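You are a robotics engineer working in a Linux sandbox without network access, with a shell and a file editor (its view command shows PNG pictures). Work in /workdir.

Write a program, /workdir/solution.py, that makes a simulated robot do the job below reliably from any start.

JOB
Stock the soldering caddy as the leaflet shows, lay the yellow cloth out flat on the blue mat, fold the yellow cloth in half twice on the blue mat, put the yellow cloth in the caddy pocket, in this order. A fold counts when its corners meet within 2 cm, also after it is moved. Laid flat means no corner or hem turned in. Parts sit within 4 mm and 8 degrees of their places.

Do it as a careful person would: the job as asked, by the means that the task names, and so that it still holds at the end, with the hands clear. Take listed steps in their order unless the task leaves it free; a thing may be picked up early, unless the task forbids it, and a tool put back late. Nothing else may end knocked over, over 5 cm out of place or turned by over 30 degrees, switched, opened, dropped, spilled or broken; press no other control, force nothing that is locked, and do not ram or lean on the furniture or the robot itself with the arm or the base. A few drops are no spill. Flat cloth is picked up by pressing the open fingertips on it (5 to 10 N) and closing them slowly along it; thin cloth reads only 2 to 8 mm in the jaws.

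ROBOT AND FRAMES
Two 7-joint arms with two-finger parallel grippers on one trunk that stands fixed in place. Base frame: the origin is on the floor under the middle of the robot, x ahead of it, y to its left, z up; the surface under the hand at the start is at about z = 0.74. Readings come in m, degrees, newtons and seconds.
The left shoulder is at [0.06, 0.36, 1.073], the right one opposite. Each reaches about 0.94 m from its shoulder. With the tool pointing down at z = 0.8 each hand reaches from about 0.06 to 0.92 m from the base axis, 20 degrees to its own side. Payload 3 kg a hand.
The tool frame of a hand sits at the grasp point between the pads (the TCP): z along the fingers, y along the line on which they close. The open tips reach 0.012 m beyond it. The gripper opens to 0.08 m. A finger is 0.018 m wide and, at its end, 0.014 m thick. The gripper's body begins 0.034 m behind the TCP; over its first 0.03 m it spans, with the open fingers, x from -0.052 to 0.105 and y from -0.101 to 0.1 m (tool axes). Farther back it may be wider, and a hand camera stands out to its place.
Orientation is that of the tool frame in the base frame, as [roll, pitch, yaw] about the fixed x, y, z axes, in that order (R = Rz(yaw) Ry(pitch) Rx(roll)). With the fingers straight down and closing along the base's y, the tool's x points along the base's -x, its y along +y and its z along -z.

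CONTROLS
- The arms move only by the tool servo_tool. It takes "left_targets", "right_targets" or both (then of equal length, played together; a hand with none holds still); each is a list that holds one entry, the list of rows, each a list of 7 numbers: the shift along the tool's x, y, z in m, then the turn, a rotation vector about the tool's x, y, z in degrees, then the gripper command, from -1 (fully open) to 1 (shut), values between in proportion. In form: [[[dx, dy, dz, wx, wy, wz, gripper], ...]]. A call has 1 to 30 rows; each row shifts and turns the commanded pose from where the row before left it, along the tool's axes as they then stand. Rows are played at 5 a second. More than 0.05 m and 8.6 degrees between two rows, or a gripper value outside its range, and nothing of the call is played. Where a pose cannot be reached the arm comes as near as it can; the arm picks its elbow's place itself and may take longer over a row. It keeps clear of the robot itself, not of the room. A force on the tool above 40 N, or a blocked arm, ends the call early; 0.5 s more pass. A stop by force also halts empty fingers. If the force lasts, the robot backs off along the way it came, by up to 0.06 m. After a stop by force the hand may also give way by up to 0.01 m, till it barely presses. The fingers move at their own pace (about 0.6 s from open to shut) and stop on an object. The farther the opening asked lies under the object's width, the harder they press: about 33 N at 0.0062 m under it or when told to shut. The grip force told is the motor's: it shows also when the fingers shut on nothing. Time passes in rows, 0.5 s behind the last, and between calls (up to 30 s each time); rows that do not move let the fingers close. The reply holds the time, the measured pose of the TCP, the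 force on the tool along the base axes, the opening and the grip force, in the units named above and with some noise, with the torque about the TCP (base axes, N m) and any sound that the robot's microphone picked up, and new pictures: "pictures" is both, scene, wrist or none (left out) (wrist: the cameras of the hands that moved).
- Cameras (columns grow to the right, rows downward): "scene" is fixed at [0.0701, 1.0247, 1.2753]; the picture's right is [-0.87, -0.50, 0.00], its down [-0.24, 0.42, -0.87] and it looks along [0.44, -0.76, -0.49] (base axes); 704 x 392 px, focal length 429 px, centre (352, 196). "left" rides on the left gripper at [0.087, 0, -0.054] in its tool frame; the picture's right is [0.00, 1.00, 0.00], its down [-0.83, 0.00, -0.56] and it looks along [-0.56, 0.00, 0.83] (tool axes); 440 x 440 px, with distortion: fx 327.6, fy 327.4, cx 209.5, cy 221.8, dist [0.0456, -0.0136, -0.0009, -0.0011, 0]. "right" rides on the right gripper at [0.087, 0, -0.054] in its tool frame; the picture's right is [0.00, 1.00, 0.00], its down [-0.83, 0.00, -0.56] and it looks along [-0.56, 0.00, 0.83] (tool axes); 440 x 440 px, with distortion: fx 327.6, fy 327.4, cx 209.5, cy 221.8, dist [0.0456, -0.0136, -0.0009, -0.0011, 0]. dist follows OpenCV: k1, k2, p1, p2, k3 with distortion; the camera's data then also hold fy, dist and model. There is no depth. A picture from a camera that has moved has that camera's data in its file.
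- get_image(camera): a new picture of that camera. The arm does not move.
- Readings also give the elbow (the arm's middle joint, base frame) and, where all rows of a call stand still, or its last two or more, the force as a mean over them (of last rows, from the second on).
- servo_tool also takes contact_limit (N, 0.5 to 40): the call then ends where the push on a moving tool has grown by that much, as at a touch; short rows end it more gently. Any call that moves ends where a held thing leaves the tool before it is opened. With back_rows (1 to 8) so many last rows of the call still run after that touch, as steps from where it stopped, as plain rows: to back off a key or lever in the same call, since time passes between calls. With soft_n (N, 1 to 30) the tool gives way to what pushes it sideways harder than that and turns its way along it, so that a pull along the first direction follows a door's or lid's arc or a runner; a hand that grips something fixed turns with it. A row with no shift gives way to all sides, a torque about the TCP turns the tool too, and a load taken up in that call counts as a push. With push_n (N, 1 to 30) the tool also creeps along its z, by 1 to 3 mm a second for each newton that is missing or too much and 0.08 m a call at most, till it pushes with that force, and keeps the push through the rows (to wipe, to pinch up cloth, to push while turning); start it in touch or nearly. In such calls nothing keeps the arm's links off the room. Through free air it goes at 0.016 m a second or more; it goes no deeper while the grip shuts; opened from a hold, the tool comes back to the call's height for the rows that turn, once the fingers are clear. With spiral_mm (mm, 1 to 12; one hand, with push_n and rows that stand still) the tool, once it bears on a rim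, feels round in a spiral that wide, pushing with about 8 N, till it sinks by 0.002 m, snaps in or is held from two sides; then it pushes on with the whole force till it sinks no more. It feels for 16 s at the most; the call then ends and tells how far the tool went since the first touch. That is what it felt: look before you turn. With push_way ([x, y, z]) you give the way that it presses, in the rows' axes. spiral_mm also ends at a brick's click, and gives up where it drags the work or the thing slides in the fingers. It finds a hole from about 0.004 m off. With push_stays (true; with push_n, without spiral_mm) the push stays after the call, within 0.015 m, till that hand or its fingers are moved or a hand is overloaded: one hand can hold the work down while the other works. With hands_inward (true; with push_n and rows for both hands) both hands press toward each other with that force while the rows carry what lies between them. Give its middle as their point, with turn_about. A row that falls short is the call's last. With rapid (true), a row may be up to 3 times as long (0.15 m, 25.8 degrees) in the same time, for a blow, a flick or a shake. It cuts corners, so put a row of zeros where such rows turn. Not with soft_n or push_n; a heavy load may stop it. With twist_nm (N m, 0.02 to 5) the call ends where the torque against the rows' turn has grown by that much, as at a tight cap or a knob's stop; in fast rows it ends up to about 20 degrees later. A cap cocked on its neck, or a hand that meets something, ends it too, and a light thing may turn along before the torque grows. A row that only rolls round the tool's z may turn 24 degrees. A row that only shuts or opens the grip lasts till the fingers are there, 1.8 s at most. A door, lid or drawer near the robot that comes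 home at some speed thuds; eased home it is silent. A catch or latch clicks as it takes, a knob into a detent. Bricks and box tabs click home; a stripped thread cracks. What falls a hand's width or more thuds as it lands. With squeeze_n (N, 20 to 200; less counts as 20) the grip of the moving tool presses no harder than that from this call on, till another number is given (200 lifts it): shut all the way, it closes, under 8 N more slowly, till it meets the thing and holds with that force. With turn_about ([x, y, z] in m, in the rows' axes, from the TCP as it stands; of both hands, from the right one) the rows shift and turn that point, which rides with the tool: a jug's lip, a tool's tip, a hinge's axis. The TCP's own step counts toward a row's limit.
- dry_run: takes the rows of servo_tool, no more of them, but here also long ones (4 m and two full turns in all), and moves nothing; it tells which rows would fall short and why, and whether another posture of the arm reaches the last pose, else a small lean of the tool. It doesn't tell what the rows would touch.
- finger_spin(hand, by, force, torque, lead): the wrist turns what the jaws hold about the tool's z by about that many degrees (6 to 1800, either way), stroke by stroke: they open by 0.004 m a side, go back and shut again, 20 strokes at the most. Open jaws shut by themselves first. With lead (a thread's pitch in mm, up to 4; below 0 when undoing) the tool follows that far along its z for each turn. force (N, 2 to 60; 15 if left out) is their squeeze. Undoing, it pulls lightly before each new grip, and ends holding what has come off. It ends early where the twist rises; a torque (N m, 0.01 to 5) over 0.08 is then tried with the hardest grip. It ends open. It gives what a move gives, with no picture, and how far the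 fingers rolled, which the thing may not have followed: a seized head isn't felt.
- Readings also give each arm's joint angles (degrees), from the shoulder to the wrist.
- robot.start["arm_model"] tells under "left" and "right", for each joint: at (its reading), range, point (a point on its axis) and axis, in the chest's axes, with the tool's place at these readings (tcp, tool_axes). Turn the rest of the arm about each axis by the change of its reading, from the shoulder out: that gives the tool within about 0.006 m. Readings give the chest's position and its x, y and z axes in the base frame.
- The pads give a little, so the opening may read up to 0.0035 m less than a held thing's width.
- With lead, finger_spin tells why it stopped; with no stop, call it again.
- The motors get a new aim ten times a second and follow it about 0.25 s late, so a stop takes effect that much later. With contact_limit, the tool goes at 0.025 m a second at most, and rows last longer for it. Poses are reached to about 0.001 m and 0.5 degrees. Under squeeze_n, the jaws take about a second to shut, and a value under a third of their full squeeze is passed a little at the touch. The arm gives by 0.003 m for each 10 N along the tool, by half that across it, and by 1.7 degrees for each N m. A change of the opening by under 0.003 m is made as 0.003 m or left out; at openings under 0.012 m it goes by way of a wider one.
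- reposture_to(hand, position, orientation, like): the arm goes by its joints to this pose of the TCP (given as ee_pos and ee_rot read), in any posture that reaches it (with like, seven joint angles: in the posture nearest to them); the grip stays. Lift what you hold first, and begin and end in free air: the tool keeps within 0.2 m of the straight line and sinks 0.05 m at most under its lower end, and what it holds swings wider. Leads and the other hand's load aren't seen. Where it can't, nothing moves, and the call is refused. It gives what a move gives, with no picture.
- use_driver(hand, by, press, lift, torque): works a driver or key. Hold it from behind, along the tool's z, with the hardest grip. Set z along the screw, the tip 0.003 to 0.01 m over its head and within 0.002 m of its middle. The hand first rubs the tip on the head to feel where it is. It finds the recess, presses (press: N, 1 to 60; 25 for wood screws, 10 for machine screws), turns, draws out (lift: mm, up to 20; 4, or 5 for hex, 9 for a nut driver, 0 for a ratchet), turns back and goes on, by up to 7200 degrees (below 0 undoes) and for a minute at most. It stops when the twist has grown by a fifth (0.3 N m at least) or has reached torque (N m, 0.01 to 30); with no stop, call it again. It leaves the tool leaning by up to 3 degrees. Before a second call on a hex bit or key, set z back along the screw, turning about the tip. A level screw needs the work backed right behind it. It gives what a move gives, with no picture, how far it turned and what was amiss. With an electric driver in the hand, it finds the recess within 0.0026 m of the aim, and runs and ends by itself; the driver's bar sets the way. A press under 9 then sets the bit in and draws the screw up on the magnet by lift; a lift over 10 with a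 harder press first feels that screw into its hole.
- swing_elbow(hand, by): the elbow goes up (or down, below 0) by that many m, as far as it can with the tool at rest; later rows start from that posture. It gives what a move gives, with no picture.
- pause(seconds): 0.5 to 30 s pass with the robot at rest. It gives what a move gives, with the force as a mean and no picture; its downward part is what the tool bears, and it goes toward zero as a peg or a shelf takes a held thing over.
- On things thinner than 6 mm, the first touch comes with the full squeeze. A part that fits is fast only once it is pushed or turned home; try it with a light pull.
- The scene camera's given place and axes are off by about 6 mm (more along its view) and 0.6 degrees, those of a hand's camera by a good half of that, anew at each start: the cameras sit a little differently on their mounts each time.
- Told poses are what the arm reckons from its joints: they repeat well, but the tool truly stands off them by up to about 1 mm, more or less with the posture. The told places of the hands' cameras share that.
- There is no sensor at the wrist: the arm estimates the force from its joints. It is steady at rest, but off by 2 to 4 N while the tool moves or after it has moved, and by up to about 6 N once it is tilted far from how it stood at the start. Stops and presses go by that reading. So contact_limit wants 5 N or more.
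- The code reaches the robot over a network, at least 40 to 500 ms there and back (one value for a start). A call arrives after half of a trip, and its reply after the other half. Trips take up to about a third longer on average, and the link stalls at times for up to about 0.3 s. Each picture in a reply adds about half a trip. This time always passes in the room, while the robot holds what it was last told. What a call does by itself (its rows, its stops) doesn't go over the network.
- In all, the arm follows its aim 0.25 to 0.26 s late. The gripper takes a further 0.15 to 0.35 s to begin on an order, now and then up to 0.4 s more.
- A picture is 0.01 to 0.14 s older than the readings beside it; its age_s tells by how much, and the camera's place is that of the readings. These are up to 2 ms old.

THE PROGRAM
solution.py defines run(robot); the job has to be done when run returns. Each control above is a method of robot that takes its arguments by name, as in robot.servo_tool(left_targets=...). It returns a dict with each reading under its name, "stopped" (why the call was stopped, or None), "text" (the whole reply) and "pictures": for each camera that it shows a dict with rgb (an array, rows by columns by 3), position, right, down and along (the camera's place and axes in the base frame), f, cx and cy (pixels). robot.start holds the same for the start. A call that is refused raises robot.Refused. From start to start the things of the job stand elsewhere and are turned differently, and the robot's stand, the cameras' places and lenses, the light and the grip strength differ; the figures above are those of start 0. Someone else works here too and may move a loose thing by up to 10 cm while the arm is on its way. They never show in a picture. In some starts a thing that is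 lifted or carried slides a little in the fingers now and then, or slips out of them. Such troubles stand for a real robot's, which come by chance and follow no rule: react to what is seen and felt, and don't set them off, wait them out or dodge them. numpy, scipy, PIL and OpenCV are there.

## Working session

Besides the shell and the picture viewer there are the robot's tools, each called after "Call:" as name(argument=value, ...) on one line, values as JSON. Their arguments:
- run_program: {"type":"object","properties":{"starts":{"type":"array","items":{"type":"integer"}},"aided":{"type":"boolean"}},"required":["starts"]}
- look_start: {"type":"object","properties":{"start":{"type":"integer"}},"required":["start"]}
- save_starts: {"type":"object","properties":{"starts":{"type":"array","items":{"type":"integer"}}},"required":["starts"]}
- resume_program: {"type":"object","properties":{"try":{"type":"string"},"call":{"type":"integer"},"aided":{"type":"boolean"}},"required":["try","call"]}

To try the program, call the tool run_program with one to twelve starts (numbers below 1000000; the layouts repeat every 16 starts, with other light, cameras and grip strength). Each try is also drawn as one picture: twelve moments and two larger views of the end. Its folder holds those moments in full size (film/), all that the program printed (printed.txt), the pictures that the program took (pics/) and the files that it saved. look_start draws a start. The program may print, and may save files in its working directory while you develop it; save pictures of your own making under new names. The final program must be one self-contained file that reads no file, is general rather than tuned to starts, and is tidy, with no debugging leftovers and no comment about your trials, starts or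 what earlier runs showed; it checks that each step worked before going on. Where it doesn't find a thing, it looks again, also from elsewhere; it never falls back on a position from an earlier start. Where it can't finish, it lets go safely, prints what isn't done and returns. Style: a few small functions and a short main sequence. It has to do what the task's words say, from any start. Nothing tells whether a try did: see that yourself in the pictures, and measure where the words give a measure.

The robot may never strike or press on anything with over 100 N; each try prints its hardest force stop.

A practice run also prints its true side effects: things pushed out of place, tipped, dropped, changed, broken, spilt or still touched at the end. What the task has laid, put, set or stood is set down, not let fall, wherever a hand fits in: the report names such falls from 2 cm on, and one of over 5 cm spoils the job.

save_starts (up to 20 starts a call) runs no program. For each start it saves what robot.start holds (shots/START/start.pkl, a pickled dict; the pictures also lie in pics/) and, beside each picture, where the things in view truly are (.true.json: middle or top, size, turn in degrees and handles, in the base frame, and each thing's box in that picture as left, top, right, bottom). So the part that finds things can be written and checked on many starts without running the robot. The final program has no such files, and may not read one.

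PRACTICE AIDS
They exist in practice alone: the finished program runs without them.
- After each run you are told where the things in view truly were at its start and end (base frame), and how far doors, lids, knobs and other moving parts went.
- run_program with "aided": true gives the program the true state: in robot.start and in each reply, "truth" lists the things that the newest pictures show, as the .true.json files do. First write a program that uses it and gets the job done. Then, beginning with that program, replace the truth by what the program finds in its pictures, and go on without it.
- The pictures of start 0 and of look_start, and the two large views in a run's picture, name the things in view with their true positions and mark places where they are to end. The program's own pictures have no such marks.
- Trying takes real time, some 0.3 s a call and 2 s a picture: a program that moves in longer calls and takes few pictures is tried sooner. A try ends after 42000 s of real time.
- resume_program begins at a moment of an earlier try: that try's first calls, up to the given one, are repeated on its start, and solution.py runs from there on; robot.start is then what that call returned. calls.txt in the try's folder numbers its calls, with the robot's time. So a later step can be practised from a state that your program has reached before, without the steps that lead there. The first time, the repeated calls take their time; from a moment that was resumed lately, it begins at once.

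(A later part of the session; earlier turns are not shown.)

```bash
cd /workdir && ls && wc -l src/*.py exp/dbg.py
```

```text
__pycache__
build.sh
exp
fake.py
lg.sh
m.py
off.py
pics
runs
seq.py
shots
solution.py
src
start0
t_box.py
t_caddy0.py
t_cal.py
t_cls.py
t_col.py
t_dbg.py
t_dry.py
t_dry2.py
t_find.py
t_hov.py
t_once.py
t_pin.py
t_place.py
t_plan.py
t_plan2.py
t_prof.py
t_rel.py
t_smoke.py
t_train.py
t_train2.py
t_why.py
t_zoom.py
top.py
v
   284 src/a_core.py
   116 src/b_view.py
    52 src/b_view_old.py
    31 src/c_bench.py
    31 src/c_bench_old.py
   103 src/c_parts.py
    96 src/core0.py
    79 src/d_bench.py
   148 src/d_find.py
   315 src/d_stock.py
   285 src/e_cloth.py
    66 src/e_shape.py
   317 src/f_cloth.py
   256 src/f_cloth_021.py
    34 src/view0.py
    22 exp/dbg.py
  2235 total
```

```bash
cd /workdir && cat src/a_core.py
```

```text
import itertools

import cv2
import numpy as np
from scipy import ndimage
from scipy.optimize import least_squares
from scipy.spatial import ConvexHull
from scipy.spatial.transform import Rotation

HANDS = ("left", "right")
SHOULDER = {"left": np.array([0.06, 0.36, 1.073]), "right": np.array([0.06, -0.36, 1.073])}
LENS = np.array([0.087, 0.0, -0.054])
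UP = np.array([0.0, 0.0, 1.0])
DOWN = np.diag([-1.0, 1.0, -1.0])
MAT = 0.74


class Unfinished(Exception):
    """The job can't be taken any further."""


# ---------------------------------------------------------------- geometry

def unit(v):
    return np.asarray(v, float) / max(np.linalg.norm(v), 1e-12)


def norm(v):
    return np.linalg.norm(v, axis=-1)


def turn(axis, degrees):
    return Rotation.from_rotvec(unit(axis) * degrees, degrees=True).as_matrix()


def swing(a, b):
    """The least turn that takes one unit vector to another."""
    return turn(np.cross(a, b), np.degrees(np.arctan2(norm(np.cross(a, b)), a @ b)))


def heading(v):
    return np.degrees(np.arctan2(v[1], v[0]))


def toward(degrees):
    return np.array([np.cos(np.radians(degrees)), np.sin(np.radians(degrees))])


def across(v):
    """The level vector a quarter turn to the left of v."""
    return np.array([-v[1], v[0]])


def nearest(angle, to, period=360):
    return to + (angle - to + period / 2) % period - period / 2


def above(xy, height):
    return np.array([xy[0], xy[1], MAT + height])


def compose(a, b):
    """A pose given in the axes of another; a pose is a place and axes."""
    return a[0] + a[1] @ b[0], a[1] @ b[1]


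def inverse(pose):
    return -pose[0] @ pose[1], pose[1].T


def shifted(pose, x):
    return pose[0] + x[:3], Rotation.from_rotvec(x[3:]).as_matrix() @ pose[1]


def placed(points, pose):
    return pose[0] + points @ pose[1].T


def raised(pose, by):
    return pose[0] + UP * by, pose[1]


def angle_between(R, S):
    return np.degrees(Rotation.from_matrix(S.T @ R).magnitude())


def tool(yaw=0.0, pitch=0.0):
    """Fingers down and turned by yaw; a pitch above 0 swings the tips to the camera's side."""
    return turn(UP, yaw) @ turn([0, 1, 0], pitch) @ DOWN


def leaned(R, way, degrees):
    """R with the fingertips swung toward a level direction."""
    return turn([way[1], -way[0], 0], degrees) @ R


def easy_yaw(hand, p):
    """The yaw at which the last wrist joint is in the middle of its range."""
    return heading(p[:2] - SHOULDER[hand][:2]) + (-45 if hand == "left" else 45)


def reach_left(hand, p, R=DOWN):
    """How far inside the arm's reach a pose lies (below 0: outside)."""
    wrist = p - 0.21 * R[:, 2] - SHOULDER[hand]
    return min(0.718 - np.hypot(norm(wrist[:2]) - 0.088, wrist[2]), norm(wrist[:2]) - 0.305)


def in_reach(hand, p, R):
    """The pose, leaned as little as the arm needs to get there."""
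    out = unit(p[:2] - SHOULDER[hand][:2])
    tries = (leaned(R, out, lean) for lean in sorted(range(-40, 42, 2), key=abs))
    return p, next((S for S in tries if reach_left(hand, p, S) > 0.004), R)


def tip_depth(R, opening):
    """How far the fingertips reach below the TCP."""
    return abs(R[2]) @ [0.009, opening / 2 + 0.014, 0.012]


def box(low, high):
    return np.array(list(itertools.product(*zip(low, high))), float)


def fingers(opening):
    """The corners of both fingers in the tool's axes."""
    side = [(0, 0.012), (0.014, 0.012), (0.027, -0.016), (0.027, -0.034), (0, -0.034)]
    return np.array([[(x, s * (opening / 2 + y), z) for y, z in side for x in (-0.01, 0.01)] for s in (1, -1)])


PALM = [box((-0.023, -0.102, -0.045), (0.023, 0.102, -0.034)), box((-0.03, -0.102, -0.11), (0.03, 0.102, -0.045)),
        box((-0.052, -0.017, -0.088), (0, 0.017, -0.046)), box((0, -0.016, -0.085), (0.116, 0.016, -0.048)),
        box((-0.05, -0.05, -0.26), (0.05, 0.05, -0.1))]


def forearm(hand, p, R):
    """Where the elbow and the wrist are when the elbow is up."""
    shoulder, z = SHOULDER[hand], R[:, 2]
    top = p - 0.21 * z
    wrist = top - 0.088 * unit(top - shoulder - (top - shoulder) @ z * z)
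    way, far = unit(wrist - shoulder), norm(wrist - shoulder)
    part = (far ** 2 + 0.327 ** 2 - 0.393 ** 2) / (2 * far)
    return shoulder + part * way + np.sqrt(max(0.327 ** 2 - part ** 2, 0)) * unit(UP - way[2] * way), wrist


def wrist_bend(hand, p, R):
    """The angle between forearm and tool; the wrist flails where it is small."""
    elbow, wrist = forearm(hand, p, R)
    return np.degrees(np.arccos(unit(wrist - elbow) @ R[:, 2]))


def arm_balls(hand, p, R):
    """Balls (middles, radii) that cover the forearm and the hand."""
    body = np.array([[0, 0, -0.21], [0, 0, -0.15], [0, 0.07, -0.07], [0, -0.07, -0.07], [-0.02, 0, -0.07], [0.095, 0, -0.067]])
    return np.r_[np.linspace(*forearm(hand, p, R), 7), placed(body, (p, R))], np.array([0.06] * 8 + [0.05, 0.032, 0.032, 0.032, 0.022])


def arms_apart(left, right):
    """The clearance between the arms at two poses."""
    (a, r), (b, s) = arm_balls("left", *left), arm_balls("right", *right)
    return (norm(a[:, None] - b) - r[:, None] - s).min()


# ---------------------------------------------------------------- moving

def split(hand, p, R):
    """A pose as place, lean and yaw, in which straight paths stay clear of the wrist's limits."""
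    axis = np.cross(-UP, R[:, 2])
    lean = unit(axis) * np.degrees(np.arctan2(norm(axis), -R[2, 2]))
    flat = Rotation.from_rotvec(-lean, degrees=True).as_matrix() @ R @ DOWN
    return np.r_[p, lean[:2], nearest(heading(flat[:, 0]), easy_yaw(hand, p))]


def join(a):
    return a[:3], Rotation.from_rotvec([a[3], a[4], 0], degrees=True).as_matrix() @ tool(a[5])


class Rig:
    """The robot, moved by poses in the base frame."""

    def __init__(self, robot):
        self.robot, self.now = robot, robot.start
        self.opening = {hand: min(self.width(hand), 0.08) for hand in HANDS}
        self.mount = {hand: np.zeros(6) for hand in HANDS}

    def pose(self, hand):
        angles = self.now[hand + "_ee_rot"]
        return np.array(self.now[hand + "_ee_pos"]), Rotation.from_euler("xyz", angles, degrees=True).as_matrix()

    def width(self, hand):
        return self.now[hand + "_grip_width"]

    def view(self, hand):
        reply = self.robot.get_image(camera=hand)
        note_truth(reply)  #DEV
        p, R = self.pose(hand)
        return View(reply["pictures"][hand], self.mount[hand], p + fingers(self.width(hand)) @ R.T)

    def rows(self, hand, track):
        (p, R), rows = self.pose(hand), []
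        for q, S, opening in track:
            spin = Rotation.from_matrix(R.T @ S).as_rotvec(degrees=True)
            rows.append([float(v) for v in (*R.T @ (q - p), *spin, np.clip(1 - opening / 0.04, -1, 1))])
            p, R = q, S
        return [rows]

    def play(self, tracks, **options):
        """Plays one (place, axes, opening) per row and hand; tells why it was stopped, if it was."""
        for call in range(8):
            if not all(self.is_at(h, *track[0][:2], 0.0499, 8.5) for h, track in tracks.items()):
                bridge = self.tracks({h: track[:1] for h, track in tracks.items()}, 0.2)
                tracks = {h: bridge[h] + track[1:] for h, track in tracks.items()}
                log("  LAG", self.now["t"], len(bridge[next(iter(bridge))]))  #DEV
            self.now = self.robot.servo_tool(**{h + "_targets": self.rows(h, track[:30]) for h, track in tracks.items()}, **options)
            self.opening.update({h: track[:30][-1][2] for h, track in tracks.items()})
            tracks = {h: track[30:] for h, track in tracks.items()}
            note_truth(self.now)  #DEV
            if self.now["stopped"]: log("  STOP", self.now["t"], self.now["stopped"][:150])  #DEV
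            if self.now["stopped"] or not any(tracks.values()):
                break
        return self.now["stopped"]

    def tracks(self, ways, speed):
        """Rows through each hand's goals (place, axes or None[, opening]), the hands keeping step."""
        at = {h: np.r_[split(h, *self.pose(h)), self.opening[h]] for h in ways}
        tracks = {h: [] for h in ways}
        for goals in zip(*ways.values()):
            to = {h: np.r_[np.r_[g[0], at[h][3:6]] if g[1] is None else split(h, *g[:2]), g[2] if g[2:] else at[h][6]]
                  for h, g in zip(ways, goals)}
            steps = max(max(norm((to[h] - at[h])[:3]) * 5 / speed, norm((to[h] - at[h])[3:6]) / 7, 1) for h in ways)
            for s, h in itertools.product(np.linspace(0, 1, int(np.ceil(steps)) + 1)[1:], ways):
                a = at[h] + s * (to[h] - at[h])
                tracks[h].append((*join(a), a[6]))
            at = to
        return tracks

    def move(self, ways, speed=0.2, **options):
        return self.play(self.tracks(ways, speed), **options)

    def is_at(self, hand, p, R, gap=0.003, degrees=1.5):
        q, S = self.pose(hand)
        return norm(q - p) < gap and angle_between(R, S) < degrees

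    def go(self, ways, speed=0.24):
        """Moves through free air and makes up for what fell short; tells whether the hands got there."""
        ends = {h: [track[-1]] for h, track in self.tracks(ways, speed).items()}
        for attempt in range(3):
            if self.move(ends if attempt else ways, speed):
                return False
            if all(self.is_at(h, *ends[h][0][:2]) for h in ends):
                return True
            log("  SHORT", self.now["t"], {h: np.round(split(h, *self.pose(h)) - split(h, *ends[h][0][:2]), 3).tolist() for h in ends})  #DEV
        return False

    def can_reach(self, ways):
        """Whether the arms get through the goals, each other and their own limits counted."""
        tracks = {h: track[(len(track) - 1) % 4::4] for h, track in self.tracks(ways, 0.24).items()}
        try:
            text = self.robot.dry_run(**{h + "_targets": self.rows(h, track[-30:]) for h, track in tracks.items()})["text"]
        except self.robot.Refused as why:
            log("  REFUSED", why)  #DEV
            return False
        if "every row is in reach" not in text: log("  dry", text[:400].replace("\n", " "))  #DEV
        return "every row is in reach" in text

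    def unwind(self, hand):
        """Brings an elbow that has swung aside back up; the hand must be in free air."""
        angles, (p, R) = self.now[hand + "_joint angles"], self.pose(hand)
        if abs(angles[2]) < 25 and (abs(angles[4]) < 25 or R[2, 2] > -0.95):
            return
        side, out = 1 if hand == "right" else -1, heading(p[:2] - SHOULDER[hand][:2])
        like = [side * out, 0, 0, 120, 0, 60, side * (out - split(hand, p, R)[5])]
        try:
            self.now = self.robot.reposture_to(hand=hand, position=self.now[hand + "_ee_pos"], orientation=self.now[hand + "_ee_rot"],
                                               like=[float(a) for a in like])
            log("  unwind", hand, angles, self.now[hand + "_joint angles"])  #DEV
        except self.robot.Refused as why:
            log("  unwind refused", why)  #DEV
            pass

    def lift(self, hands, height):
        """Takes the hands straight up to at least this height over the mat."""
        self.move({h: [(np.maximum(self.pose(h)[0], [-9, -9, MAT + height]), None)] for h in hands})
```

```bash
cd /workdir && cat src/b_view.py src/c_parts.py src/d_find.py
```

```text
# ---------------------------------------------------------------- seeing

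class View:
    """A hand camera's picture; mount corrects the camera's told place (shift and turn, in its own axes)."""

    def __init__(self, shot, mount, fingers=()):
        self.shot, self.fingers = shot, fingers
        self.rgb = cv2.GaussianBlur(shot["rgb"].astype(np.float32), (0, 0), 0.6)
        self.K = np.array([[shot["f"], 0, shot["cx"]], [0, shot.get("fy", shot["f"]), shot["cy"]], [0, 0, 1]])
        self.dist = np.array(shot.get("dist", np.zeros(5)), float)
        self.aim(mount)

    def aim(self, mount):
        told = np.c_[self.shot["right"], self.shot["down"], self.shot["along"]]
        self.R = (Rotation.from_matrix(told) * Rotation.from_rotvec(mount[3:])).as_matrix()
        self.at = self.shot["position"] + told @ mount[:3]

    def pixels(self, points):
        c = (points - self.at) @ self.R
        x, y = (np.clip(c[..., i] / np.maximum(c[..., 2], 1e-6), -1.5, 1.5) for i in (0, 1))
        k1, k2, p1, p2, _ = self.dist
        r2 = x * x + y * y
        gain = 1 + r2 * (k1 + k2 * r2)
        u = x * gain + 2 * p1 * x * y + p2 * (r2 + 2 * x * x)
        v = y * gain + p1 * (r2 + 2 * y * y) + 2 * p2 * x * y
        return np.stack([u * self.K[0, 0] + self.K[0, 2], v * self.K[1, 1] + self.K[1, 2]], -1)

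    def on_level(self, pixels, z):
        flat = cv2.undistortPoints(np.array(pixels, float).reshape(-1, 1, 2), self.K, self.dist)[:, 0]
        rays = np.c_[flat, np.ones(len(flat))] @ self.R.T
        return self.at + rays * ((z - self.at[2]) / rays[:, 2:])

    def scale(self, point):
        """Pixels a metre at a point."""
        return self.K[0, 0] / max((point - self.at) @ self.R[:, 2], 0.05)

    def covered_by(self, solids, wider=0):
        """The pixels behind convex solids, each given by its corners."""
        mask = np.zeros(self.rgb.shape[:2], np.uint8)
        for corners in solids:
            cv2.fillConvexPoly(mask, cv2.convexHull(np.int32(self.pixels(corners) * 16)), 1, shift=4)
        return cv2.dilate(mask, np.ones((2 * wider + 1,) * 2)) > 0


def camera_at(place, yaw=0.0, pitch=34.0):
    """The tool pose that puts the hand's camera at a place; at the usual pitch it looks straight down."""
    R = tool(yaw, pitch)
    return place - R @ LENS, R


def sample(image, pixels, outside=0.0):
    """An image's values at an array of pixels."""
    image, places = np.float32(image), np.float32(pixels).reshape(-1, pixels.shape[-2], 2)
    values = cv2.remap(image, places, None, cv2.INTER_LINEAR, borderValue=(outside,) * 3)
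    return values.reshape(pixels.shape[:-1] + image.shape[2:])


def blurred(mask, sigma):
    return cv2.GaussianBlur(np.float32(mask), (0, 0), sigma)


def yellow(view):
    r, g, b = view.rgb.transpose(2, 0, 1)
    return (np.minimum(r, g) - b > 0.35 * r + 4) & (g > 0.62 * r) & (r > 0.9 * g)


def blue(view):
    r, g, b = view.rgb.transpose(2, 0, 1)
    return (b > 1.15 * r + 3) & (g > r)


def outline(view, solids):
    """Points round the silhouette of convex solids, with their outward normals in the picture."""
    points, normals = [], []
    for corners in solids:
        pixels = view.pixels(corners)
        hull = cv2.convexHull(np.float32(pixels), returnPoints=False)[:, 0]
        hull = np.r_[hull, hull[0]]
        sides = np.diff(pixels[hull], axis=0)
        along = np.r_[0, np.cumsum(norm(sides))]
        steps = np.linspace(0, along[-1], int(min(along[-1] / 3, 90)) + 3)[1:-1]
        points.append(np.stack([np.interp(steps, along, c) for c in corners[hull].T], 1))
        sides = sides[np.searchsorted(along, steps) - 1]
        normals.append(sides[:, ::-1] * [1, -1] / norm(sides)[:, None])
    points, normals = np.vstack(points), np.vstack(normals)
    outer = sample(view.covered_by(solids), view.pixels(points) + 2 * normals) < 0.5
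    return points[outer], normals[outer]


def edges(view, inside, solids, reach):
    """Where the picture has the solids' outline: its points, their true pixels, the normals and weights."""
    points, normals = outline(view, solids)
    if len(points):
        seen = ~np.isnan(sample(inside, view.pixels(points), np.nan))
        points, normals = points[seen], normals[seen]
    if not len(points):
        return points, normals, normals, np.zeros(0)
    steps, start = np.arange(-reach - 2, reach + 2.1, 0.5), view.pixels(points)
    lines = start[:, None] + normals[:, None] * steps[:, None]
    rgb, inside, steps = sample(view.rgb, lines), sample(inside, lines, np.nan), steps[4:-4]
    gate = np.nan_to_num(np.clip(inside[:, :-8] - inside[:, 8:], 0, 1))
    sharp = norm(rgb[:, 5:-3] - rgb[:, 3:-5]) * gate
    best = steps[np.argmax(sharp * np.exp(-(steps / reach) ** 2 / 2), 1)]
    peak = (sharp * (abs(steps - best[:, None]) < 1.6)) ** 3 + 1e-9
    shifts = peak @ steps / peak.sum(1)
    return points, start + normals * shifts[:, None], normals, np.clip(peak.max(1) ** (1 / 3) / 15 - 0.15, 0, 1)


def misfit(view, points, pixels, normals, weights):
    return ((view.pixels(points) - pixels) * normals).sum(1) * weights


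def best_fit(misfits, x, reach):
    """The numbers (in units of how far they may be off) that leave the least misfit, stray edges aside."""
    soft = max(reach / 5, 0.4)
    return least_squares(lambda x: np.r_[np.arcsinh(np.concatenate(misfits(x)) / soft) * soft, x], x, max_nfev=8, diff_step=None).x
# ---------------------------------------------------------------- the parts and the caddy

BOARD, HOLE_FLOOR, CADDY_TOP = 0.75, 0.754, 0.772


def circle(radius, z):
    return np.c_[toward(np.arange(0, 360, 10)).T * radius, np.full(36, z)]


class Part:
    """A part with its hole and colours. Its own axes have z toward its top and a box's wide side along x.

    A round part is given by (height, radius) pairs from its foot up, a box by its size, a lid by its height, all in mm.
    """

    def __init__(self, name, hole, colours, profile=None, size=None, lid=0):
        self.name, self.hole, self.colours, self.is_box = name, np.array(hole) / 1000, colours, profile is None
        self.size = np.array(size or [2 * profile[0][1]] * 2 + [profile[-1][0]]) / 1000
        self.pose, self.seated, self.sure, self.views = None, False, 0, []
        self.lid, half = lid / 1000, self.size / 2
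        if self.is_box:
            self.solids, self.shoulder = [box(-half, half)], half[2]
        else:
            rims = [circle(r / 1000, z / 1000 - half[2]) for z, r in profile]
            self.solids, self.shoulder = [np.r_[a, b] for a, b in zip(rims, rims[1:]) if b[0, 2] > a[0, 2]], rims[1][0, 2]

    def at(self, pose=None):
        p, R = pose or self.pose
        return [p + corners @ R.T for corners in self.solids]

    def depth(self, R):
        """How far the part reaches below its middle."""
        return -(np.vstack(self.solids) @ R[2]).min()

    def tilt(self):
        return np.degrees(np.arccos(np.clip(self.pose[1][2, 2], -1, 1)))


def leaflet_parts():
    """The parts in the order of the leaflet's steps; colours are multiples of the board's grey."""
    return [
        Part("swab box", (78, -31), [(1.64, 1.09, 1.2), (0.61, 0.31, 0.4)], size=(42, 24, 76)),
        Part("cleaner bottle", (78, 31), [(2.44, 2.26, 2.1), (1.39, 1.31, 1.0)], [(0, 20), (74.5, 20), (79, 11), (92, 11)]),
        Part("flux bottle", (26, -31), [(1.25, 0.66, 0.07), (1.27, 0.86, 0.46)], [(0, 14), (54, 14), (58, 8), (66, 8), (66, 4), (81, 1)]),
        Part("solder tube", (26, 31), [(0.1, 0.42, 0.95), (0.41, 0.65, 1.22)], [(0, 10), (78, 10)], lid=8),
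        Part("braid box", (-22, -31), [(0.25, 0.18, 0.23), (0.05, 0.02, 0.03)], size=(48, 18, 52)),
        Part("mask bottle", (-22, 31), [(0.49, 0.17, 0.74), (0.88, 0.58, 1.09)], [(0, 12), (48, 12), (52, 7), (60, 7), (60, 3.5), (72, 1)]),
        Part("tinner pot", (-74, 31), [(1.1, 0.2, 0.1), (1.73, 0.71, 0.66)], [(0, 22.5), (35, 22.5)], lid=8),
        Part("paste jar", (-74, -31), [(0.15, 0.84, 0.34), (0.58, 0.9, 0.6)], [(0, 17), (44, 17)], lid=10),
    ]


BACKGROUNDS = [(0.63, 0.79, 0.8), (0.52, 0.66, 0.64), (0.5, 0.83, 0.94), (0.23, 0.49, 0.62), (0.08, 0.19, 0.26), (0.65, 0.71, 0.42), (1.7, 1.36, 0.2)]


def hole_rim(part, wider):
    """The outline of a part's hole, or of the ring round it, in the caddy's axes."""
    x, y = part.size[1::-1] / 2 + 0.001 + wider
    return np.r_[part.hole, 0] + (box((-x, -y, 0), (x, y, 0))[::2] if part.is_box else circle(x, 0))


def dark_rims(parts):
    """The outlines of the dark patches on the caddy's top; the first two rings are too pale to count."""
    return [hole_rim(part, 0.003 * (i > 1)) for i, part in enumerate(parts)]


def find_caddy(view, parts):
    """The caddy's pose, roughly, from the pattern of its holes; None if it isn't in the picture."""
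    step, best = 0.003, (0.45, None)
    centre = view.on_level([view.K[:2, 2]], CADDY_TOP)[0]
    grid = centre + np.mgrid[-0.3:0.3:step, -0.3:0.3:step, 0:1][..., 0].transpose(1, 2, 0)
    top = sample(view.rgb.min(2), view.pixels(grid))
    for yaw in range(-180, 180, 5):
        R, pattern = turn(UP, yaw), np.full((85, 85), 0.5, np.float32)
        for rim, shade in zip([box((-0.106, -0.065, 0), (0.106, 0.065, 0))] + dark_rims(parts), [1.0] + [0.0] * 8):
            cv2.fillConvexPoly(pattern, cv2.convexHull(np.int32(((rim @ R.T)[:, 1::-1] / step + 42) * 16)), shade, shift=4)
        _, score, _, (column, row) = cv2.minMaxLoc(cv2.matchTemplate(top, pattern, cv2.TM_CCOEFF_NORMED))
        if score > best[0]:
            best = score, (grid[row + 42, column + 42], R)
    log("  caddy", best[0])  #DEV
    return best[1]


def fit_caddy(views, parts, caddy, mount, freedom, reaches):
    """The caddy's pose and the camera's mount that bring the rings of the empty holes into line with the pictures."""
    rims = [rim for rim, part in zip(dark_rims(parts), parts) if not part.seated]
    solids = [solid for part in parts if part.pose for solid in part.at()]
    darks = [np.where(v.covered_by([*v.fingers, *solids], 4), np.nan, -v.rgb.min(2) / 100) for v in views]
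    x = np.zeros(12)

    def misfits(x):
        p, R = shifted(caddy, (x * freedom)[:6])
        for view in views:
            view.aim(mount + (x * freedom)[6:])
        return [misfit(v, p + (points - now[0]) @ now[1] @ R.T, *rest) * v.scale(p) / 2000 for v, (points, *rest) in zip(views, marks)]

    for reach in reaches:
        now = shifted(caddy, (x * freedom)[:6])
        marks = [edges(v, dark, [now[0] + rim @ now[1].T for rim in rims], reach) for v, dark in zip(views, darks)]
        x = best_fit(misfits, x, reach)
        misfits(x)
    fit_caddy.last = marks, misfits(x)  #DEV
    return shifted(caddy, (x * freedom)[:6]), mount + (x * freedom)[6:]
# ---------------------------------------------------------------- finding the parts

def tints(rgb):
    r, g, b = np.moveaxis(np.float32(rgb), -1, 0)
    total = r + g + b + 0.6
    return np.stack([(r - b) / total, 0.6 * (2 * g - r - b) / total, 0.13 * np.log(total)], -1)


def classify(view, parts, grey):
    """Notes for each pixel the name of the part whose colour it has."""
    names, colours = zip(*[(part.name, c) for part in parts for c in part.colours], *[("", c) for c in BACKGROUNDS])
    known = tints(colours)
    nearest_colour = np.argmax(tints(view.rgb / grey) @ known.T - (known ** 2).sum(1) / 2, -1)
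    nearest_colour[np.median(view.rgb, 2) > 243] = names.index("cleaner bottle")
    view.masks = {name: np.isin(nearest_colour, [i for i, n in enumerate(names) if n == name]) for name in set(names)}
    return view


def likeness(view, part, others):
    """1 where the picture has the part's colour, 0 where it has not, and nan where something may hide the part."""
    nearer = [o for o in others if o.pose and o is not part and (not part.pose or norm(o.pose[0] - view.at) < norm(part.pose[0] - view.at))]
    gap = np.ones((int(0.021 * view.scale(part.pose[0] if part.pose else above(view.at, 0))) | 1,) * 2)
    own = cv2.morphologyEx(np.uint8(view.masks[part.name]), cv2.MORPH_CLOSE, gap) > 0
    hidden = view.covered_by(view.fingers, 2) | view.covered_by([s for o in nearer for s in o.at()], 1) & ~own
    return np.where(hidden, np.nan, blurred(own, 0.7))


def likely_places(views, likes, part, around):
    """The few places where the pictures agree on a patch of the part's colour and size."""
    grid = np.mgrid[-0.2:0.3:0.006, -0.3:0.48:0.006, 0.755:0.81:0.017].transpose(1, 2, 3, 0) + [*around[:2], 0]
    votes = 0
    for view, like in zip(views, likes):
        sigma, like = 0.25 * part.size.mean() * view.scale(around), np.nan_to_num(like)
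        votes = votes + np.sqrt(sample(np.maximum(blurred(like, sigma) - 0.8 * blurred(like, 2.5 * sigma), 0), view.pixels(grid)))
    votes = votes.max(2)
    peaks = (votes * (votes == ndimage.maximum_filter(votes, 15))).ravel()
    return [grid[:, :, 0].reshape(-1, 3)[i] for i in np.argsort(-peaks)[:4] if peaks[i] > 0.6 * peaks.max()]


def attitudes(part):
    """The ways in which a part can stand or lie."""
    rests = [np.eye(3), turn([1, 0, 0], 90)] + [turn([0, 1, 0], 90)] * part.is_box
    even = part.is_box or len(part.solids) == 1
    yaws = range(0, 180 if even else 360, 15)
    return [turn(UP, yaw) @ R for i, R in enumerate(rests) for yaw in (yaws if i or part.is_box else [0])]


def match(view, like, solids, middle, shifts):
    """How well the solids, shifted in several ways, fill a patch of their colour and leave none round them."""
    inner = view.covered_by(solids)
    x, y, w, h = cv2.boundingRect(np.uint8(inner))
    if not w:
        return np.zeros(len(shifts))
    inner = np.pad(np.uint8(inner[y:y + h, x:x + w]), 5)
    rim = cv2.dilate(inner, np.ones((11, 11))) - cv2.dilate(inner, np.ones((3, 3)))
    patch = np.pad(like, 45, constant_values=np.nan)[y:y + h + 90, x:x + w + 90]
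    scores = cv2.matchTemplate(np.float32(np.nan_to_num(patch - 0.4)), np.float32(inner), cv2.TM_CCORR)
    scores -= 0.6 * cv2.matchTemplate(np.float32(np.nan_to_num(patch)), np.float32(rim), cv2.TM_CCORR)
    return sample(scores, view.pixels(middle + shifts) - view.pixels(middle) + 40) / view.scale(middle) ** 2


def rough_poses(views, likes, part, place):
    """The part's two likeliest poses near a place."""
    shifts, found = np.mgrid[-0.024:0.025:0.003, -0.024:0.025:0.003, 0:0.036:0.005].reshape(3, -1).T, []
    for R in attitudes(part):
        p = above(place, part.depth(R))
        scores = sum(match(view, like, part.at((p, R)), p, shifts) for view, like in zip(views, likes))
        found.append((scores.max(), (p + shifts[np.argmax(scores)], R)))
    return [pose for _, pose in sorted(found, key=lambda pair: -pair[0])[:2]]


def refine(views, likes, part, pose, freedom, reaches, axes=np.eye(3)):
    """The pose, changed along and about the axes as far as freedom lets it, that fits the part's outline to the pictures."""
    x = np.zeros(6)

    def moved(x):
        p, R = shifted(pose, ((x * freedom).reshape(2, 3) @ axes.T).ravel())
        return p, R if part.is_box else swing(pose[1][:, 2], R[:, 2]) @ pose[1]

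    def misfits(x):
        p, R = moved(x)
        return [misfit(v, p + (points - now[0]) @ now[1] @ R.T, *rest) for v, (points, *rest) in zip(views, marks)]

    for reach in reaches:
        now = moved(x)
        marks = [edges(view, like, part.at(now), reach) for view, like in zip(views, likes)]
        x = best_fit(misfits, x, reach)
    weights = np.concatenate([mark[3] for mark in marks])
    return moved(x), (weights * np.exp(-(np.concatenate(misfits(x)) / (weights + 1e-6)) ** 2)).sum() / max(len(weights), 30 * len(views))


def at_rest(part, pose):
    """The nearest pose in which the part has a face or its side level on the mat, the board or the caddy."""
    p, R = pose
    axis = R[:, np.argmax(abs(R[2]))] if part.is_box else R[:, 2] if abs(R[2, 2]) > 0.7 else unit(UP - R[2, 2] * R[:, 2])
    R = swing(axis * np.sign(axis[2]), UP) @ R
    level = min((MAT, BOARD, CADDY_TOP), key=lambda z: abs(z + part.depth(R) - p[2]))
    return np.r_[p[:2], level + part.depth(R)], R


ANY_WAY = np.array([0.02, 0.02, 0.02, 0.4, 0.4, 0.4])
ON_THE_LEVEL = np.array([0.02, 0.02, 0, 0, 0, 0.4])


def settle(views, likes, part, pose):
    """The best fit near a rough pose: level, unless the pictures clearly show the part tilted."""
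    free = refine(views, likes, part, pose, ANY_WAY, (8, 6, 4, 3, 2))
    level = refine(views, likes, part, at_rest(part, pose), ON_THE_LEVEL, (6, 3, 2))
    return max((free[0], free[1] - 0.08), level, refine(views, likes, part, at_rest(part, free[0]), ON_THE_LEVEL, (3, 2)), key=lambda fit: fit[1])


def locate(views, part, others, caddy):
    """Finds a part's pose in several pictures, on the caddy only if it is nowhere else."""
    part.pose, part.sure, body = None, 0, placed(box((-0.122, -0.285, -0.022), (0.122, 0.082, 0)), caddy)
    likes, fits = [likeness(view, part, others) for view in views], [(None, 0.25)]
    for searched in ([np.where(v.covered_by([body]), np.nan, like) for v, like in zip(views, likes)], likes):
        fits += [settle(views, likes, part, pose) for place in likely_places(views, searched, part, caddy[0])
                 for pose in rough_poses(views, searched, part, place)]
        pose, support = max(fits, key=lambda fit: fit[1])
        if support > 0.4:
            break
    locate.fits = fits[1:]  #DEV
    part.pose = pose
    return support  #DEV


def top_mark(view, like, part, pose):
    """How clearly a picture shows a box's label or a lid's seam where this pose has it."""
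    eye, (wide, deep, tall) = (view.at - pose[0]) @ pose[1], part.size
    if part.is_box:
        spots = np.array([[(x * wide, np.sign(eye[1]) * deep / 2, z * tall) for x in np.linspace(-0.35, 0.35, 15)] for z in (0.2, 0.27, -0.2, -0.27)])
        shades = sample(view.rgb[..., 1] + 0 * like, view.pixels(placed(spots, pose)), np.nan) + 20
        return np.nan_to_num(np.log(shades[:2].sum(0) / shades[2:].sum(0))).mean() * max(abs(unit(eye)[1]) - 0.2, 0) / 3
    spots = np.array([circle(wide / 2, tall / 2 - part.lid + z) for z in np.arange(-0.0025, 0.0026, 0.0005)])
    facing = spots[0, :, :2] @ unit(eye[:2]) > wide / 3
    shades = sample(view.rgb.max(2) + 0 * like, view.pixels(placed(spots[:, facing], pose)), np.nan) + 1
    return np.median(np.nan_to_num((shades[:-4] + shades[4:]) / 2 / shades[2:-2] - 1), 1).max()


def find_top(views, likes, part):
    """Turns the pose of a box or can end for end, as its label or lid tells; in doubt it is taken to be upright."""
    turns = (0, 180, 90, 270)[:4 if part.is_box and part.size[2] < 1.2 * part.size[0] else 2]
    if part.is_box or part.lid:
        poses = [(part.pose[0], part.pose[1] @ turn([0, 1, 0], a)) for a in turns]
        marks = np.array([sum(top_mark(*seen, part, pose) for seen in zip(views, likes)) + 0.03 * pose[1][2, 2] for pose in poses])
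        if views: log("  top", part.name, marks.round(3), part.sure)  #DEV
        marks[0] += part.sure
        part.pose, part.sure = poses[np.argmax(marks)], np.diff(np.sort(marks))[-1]
```

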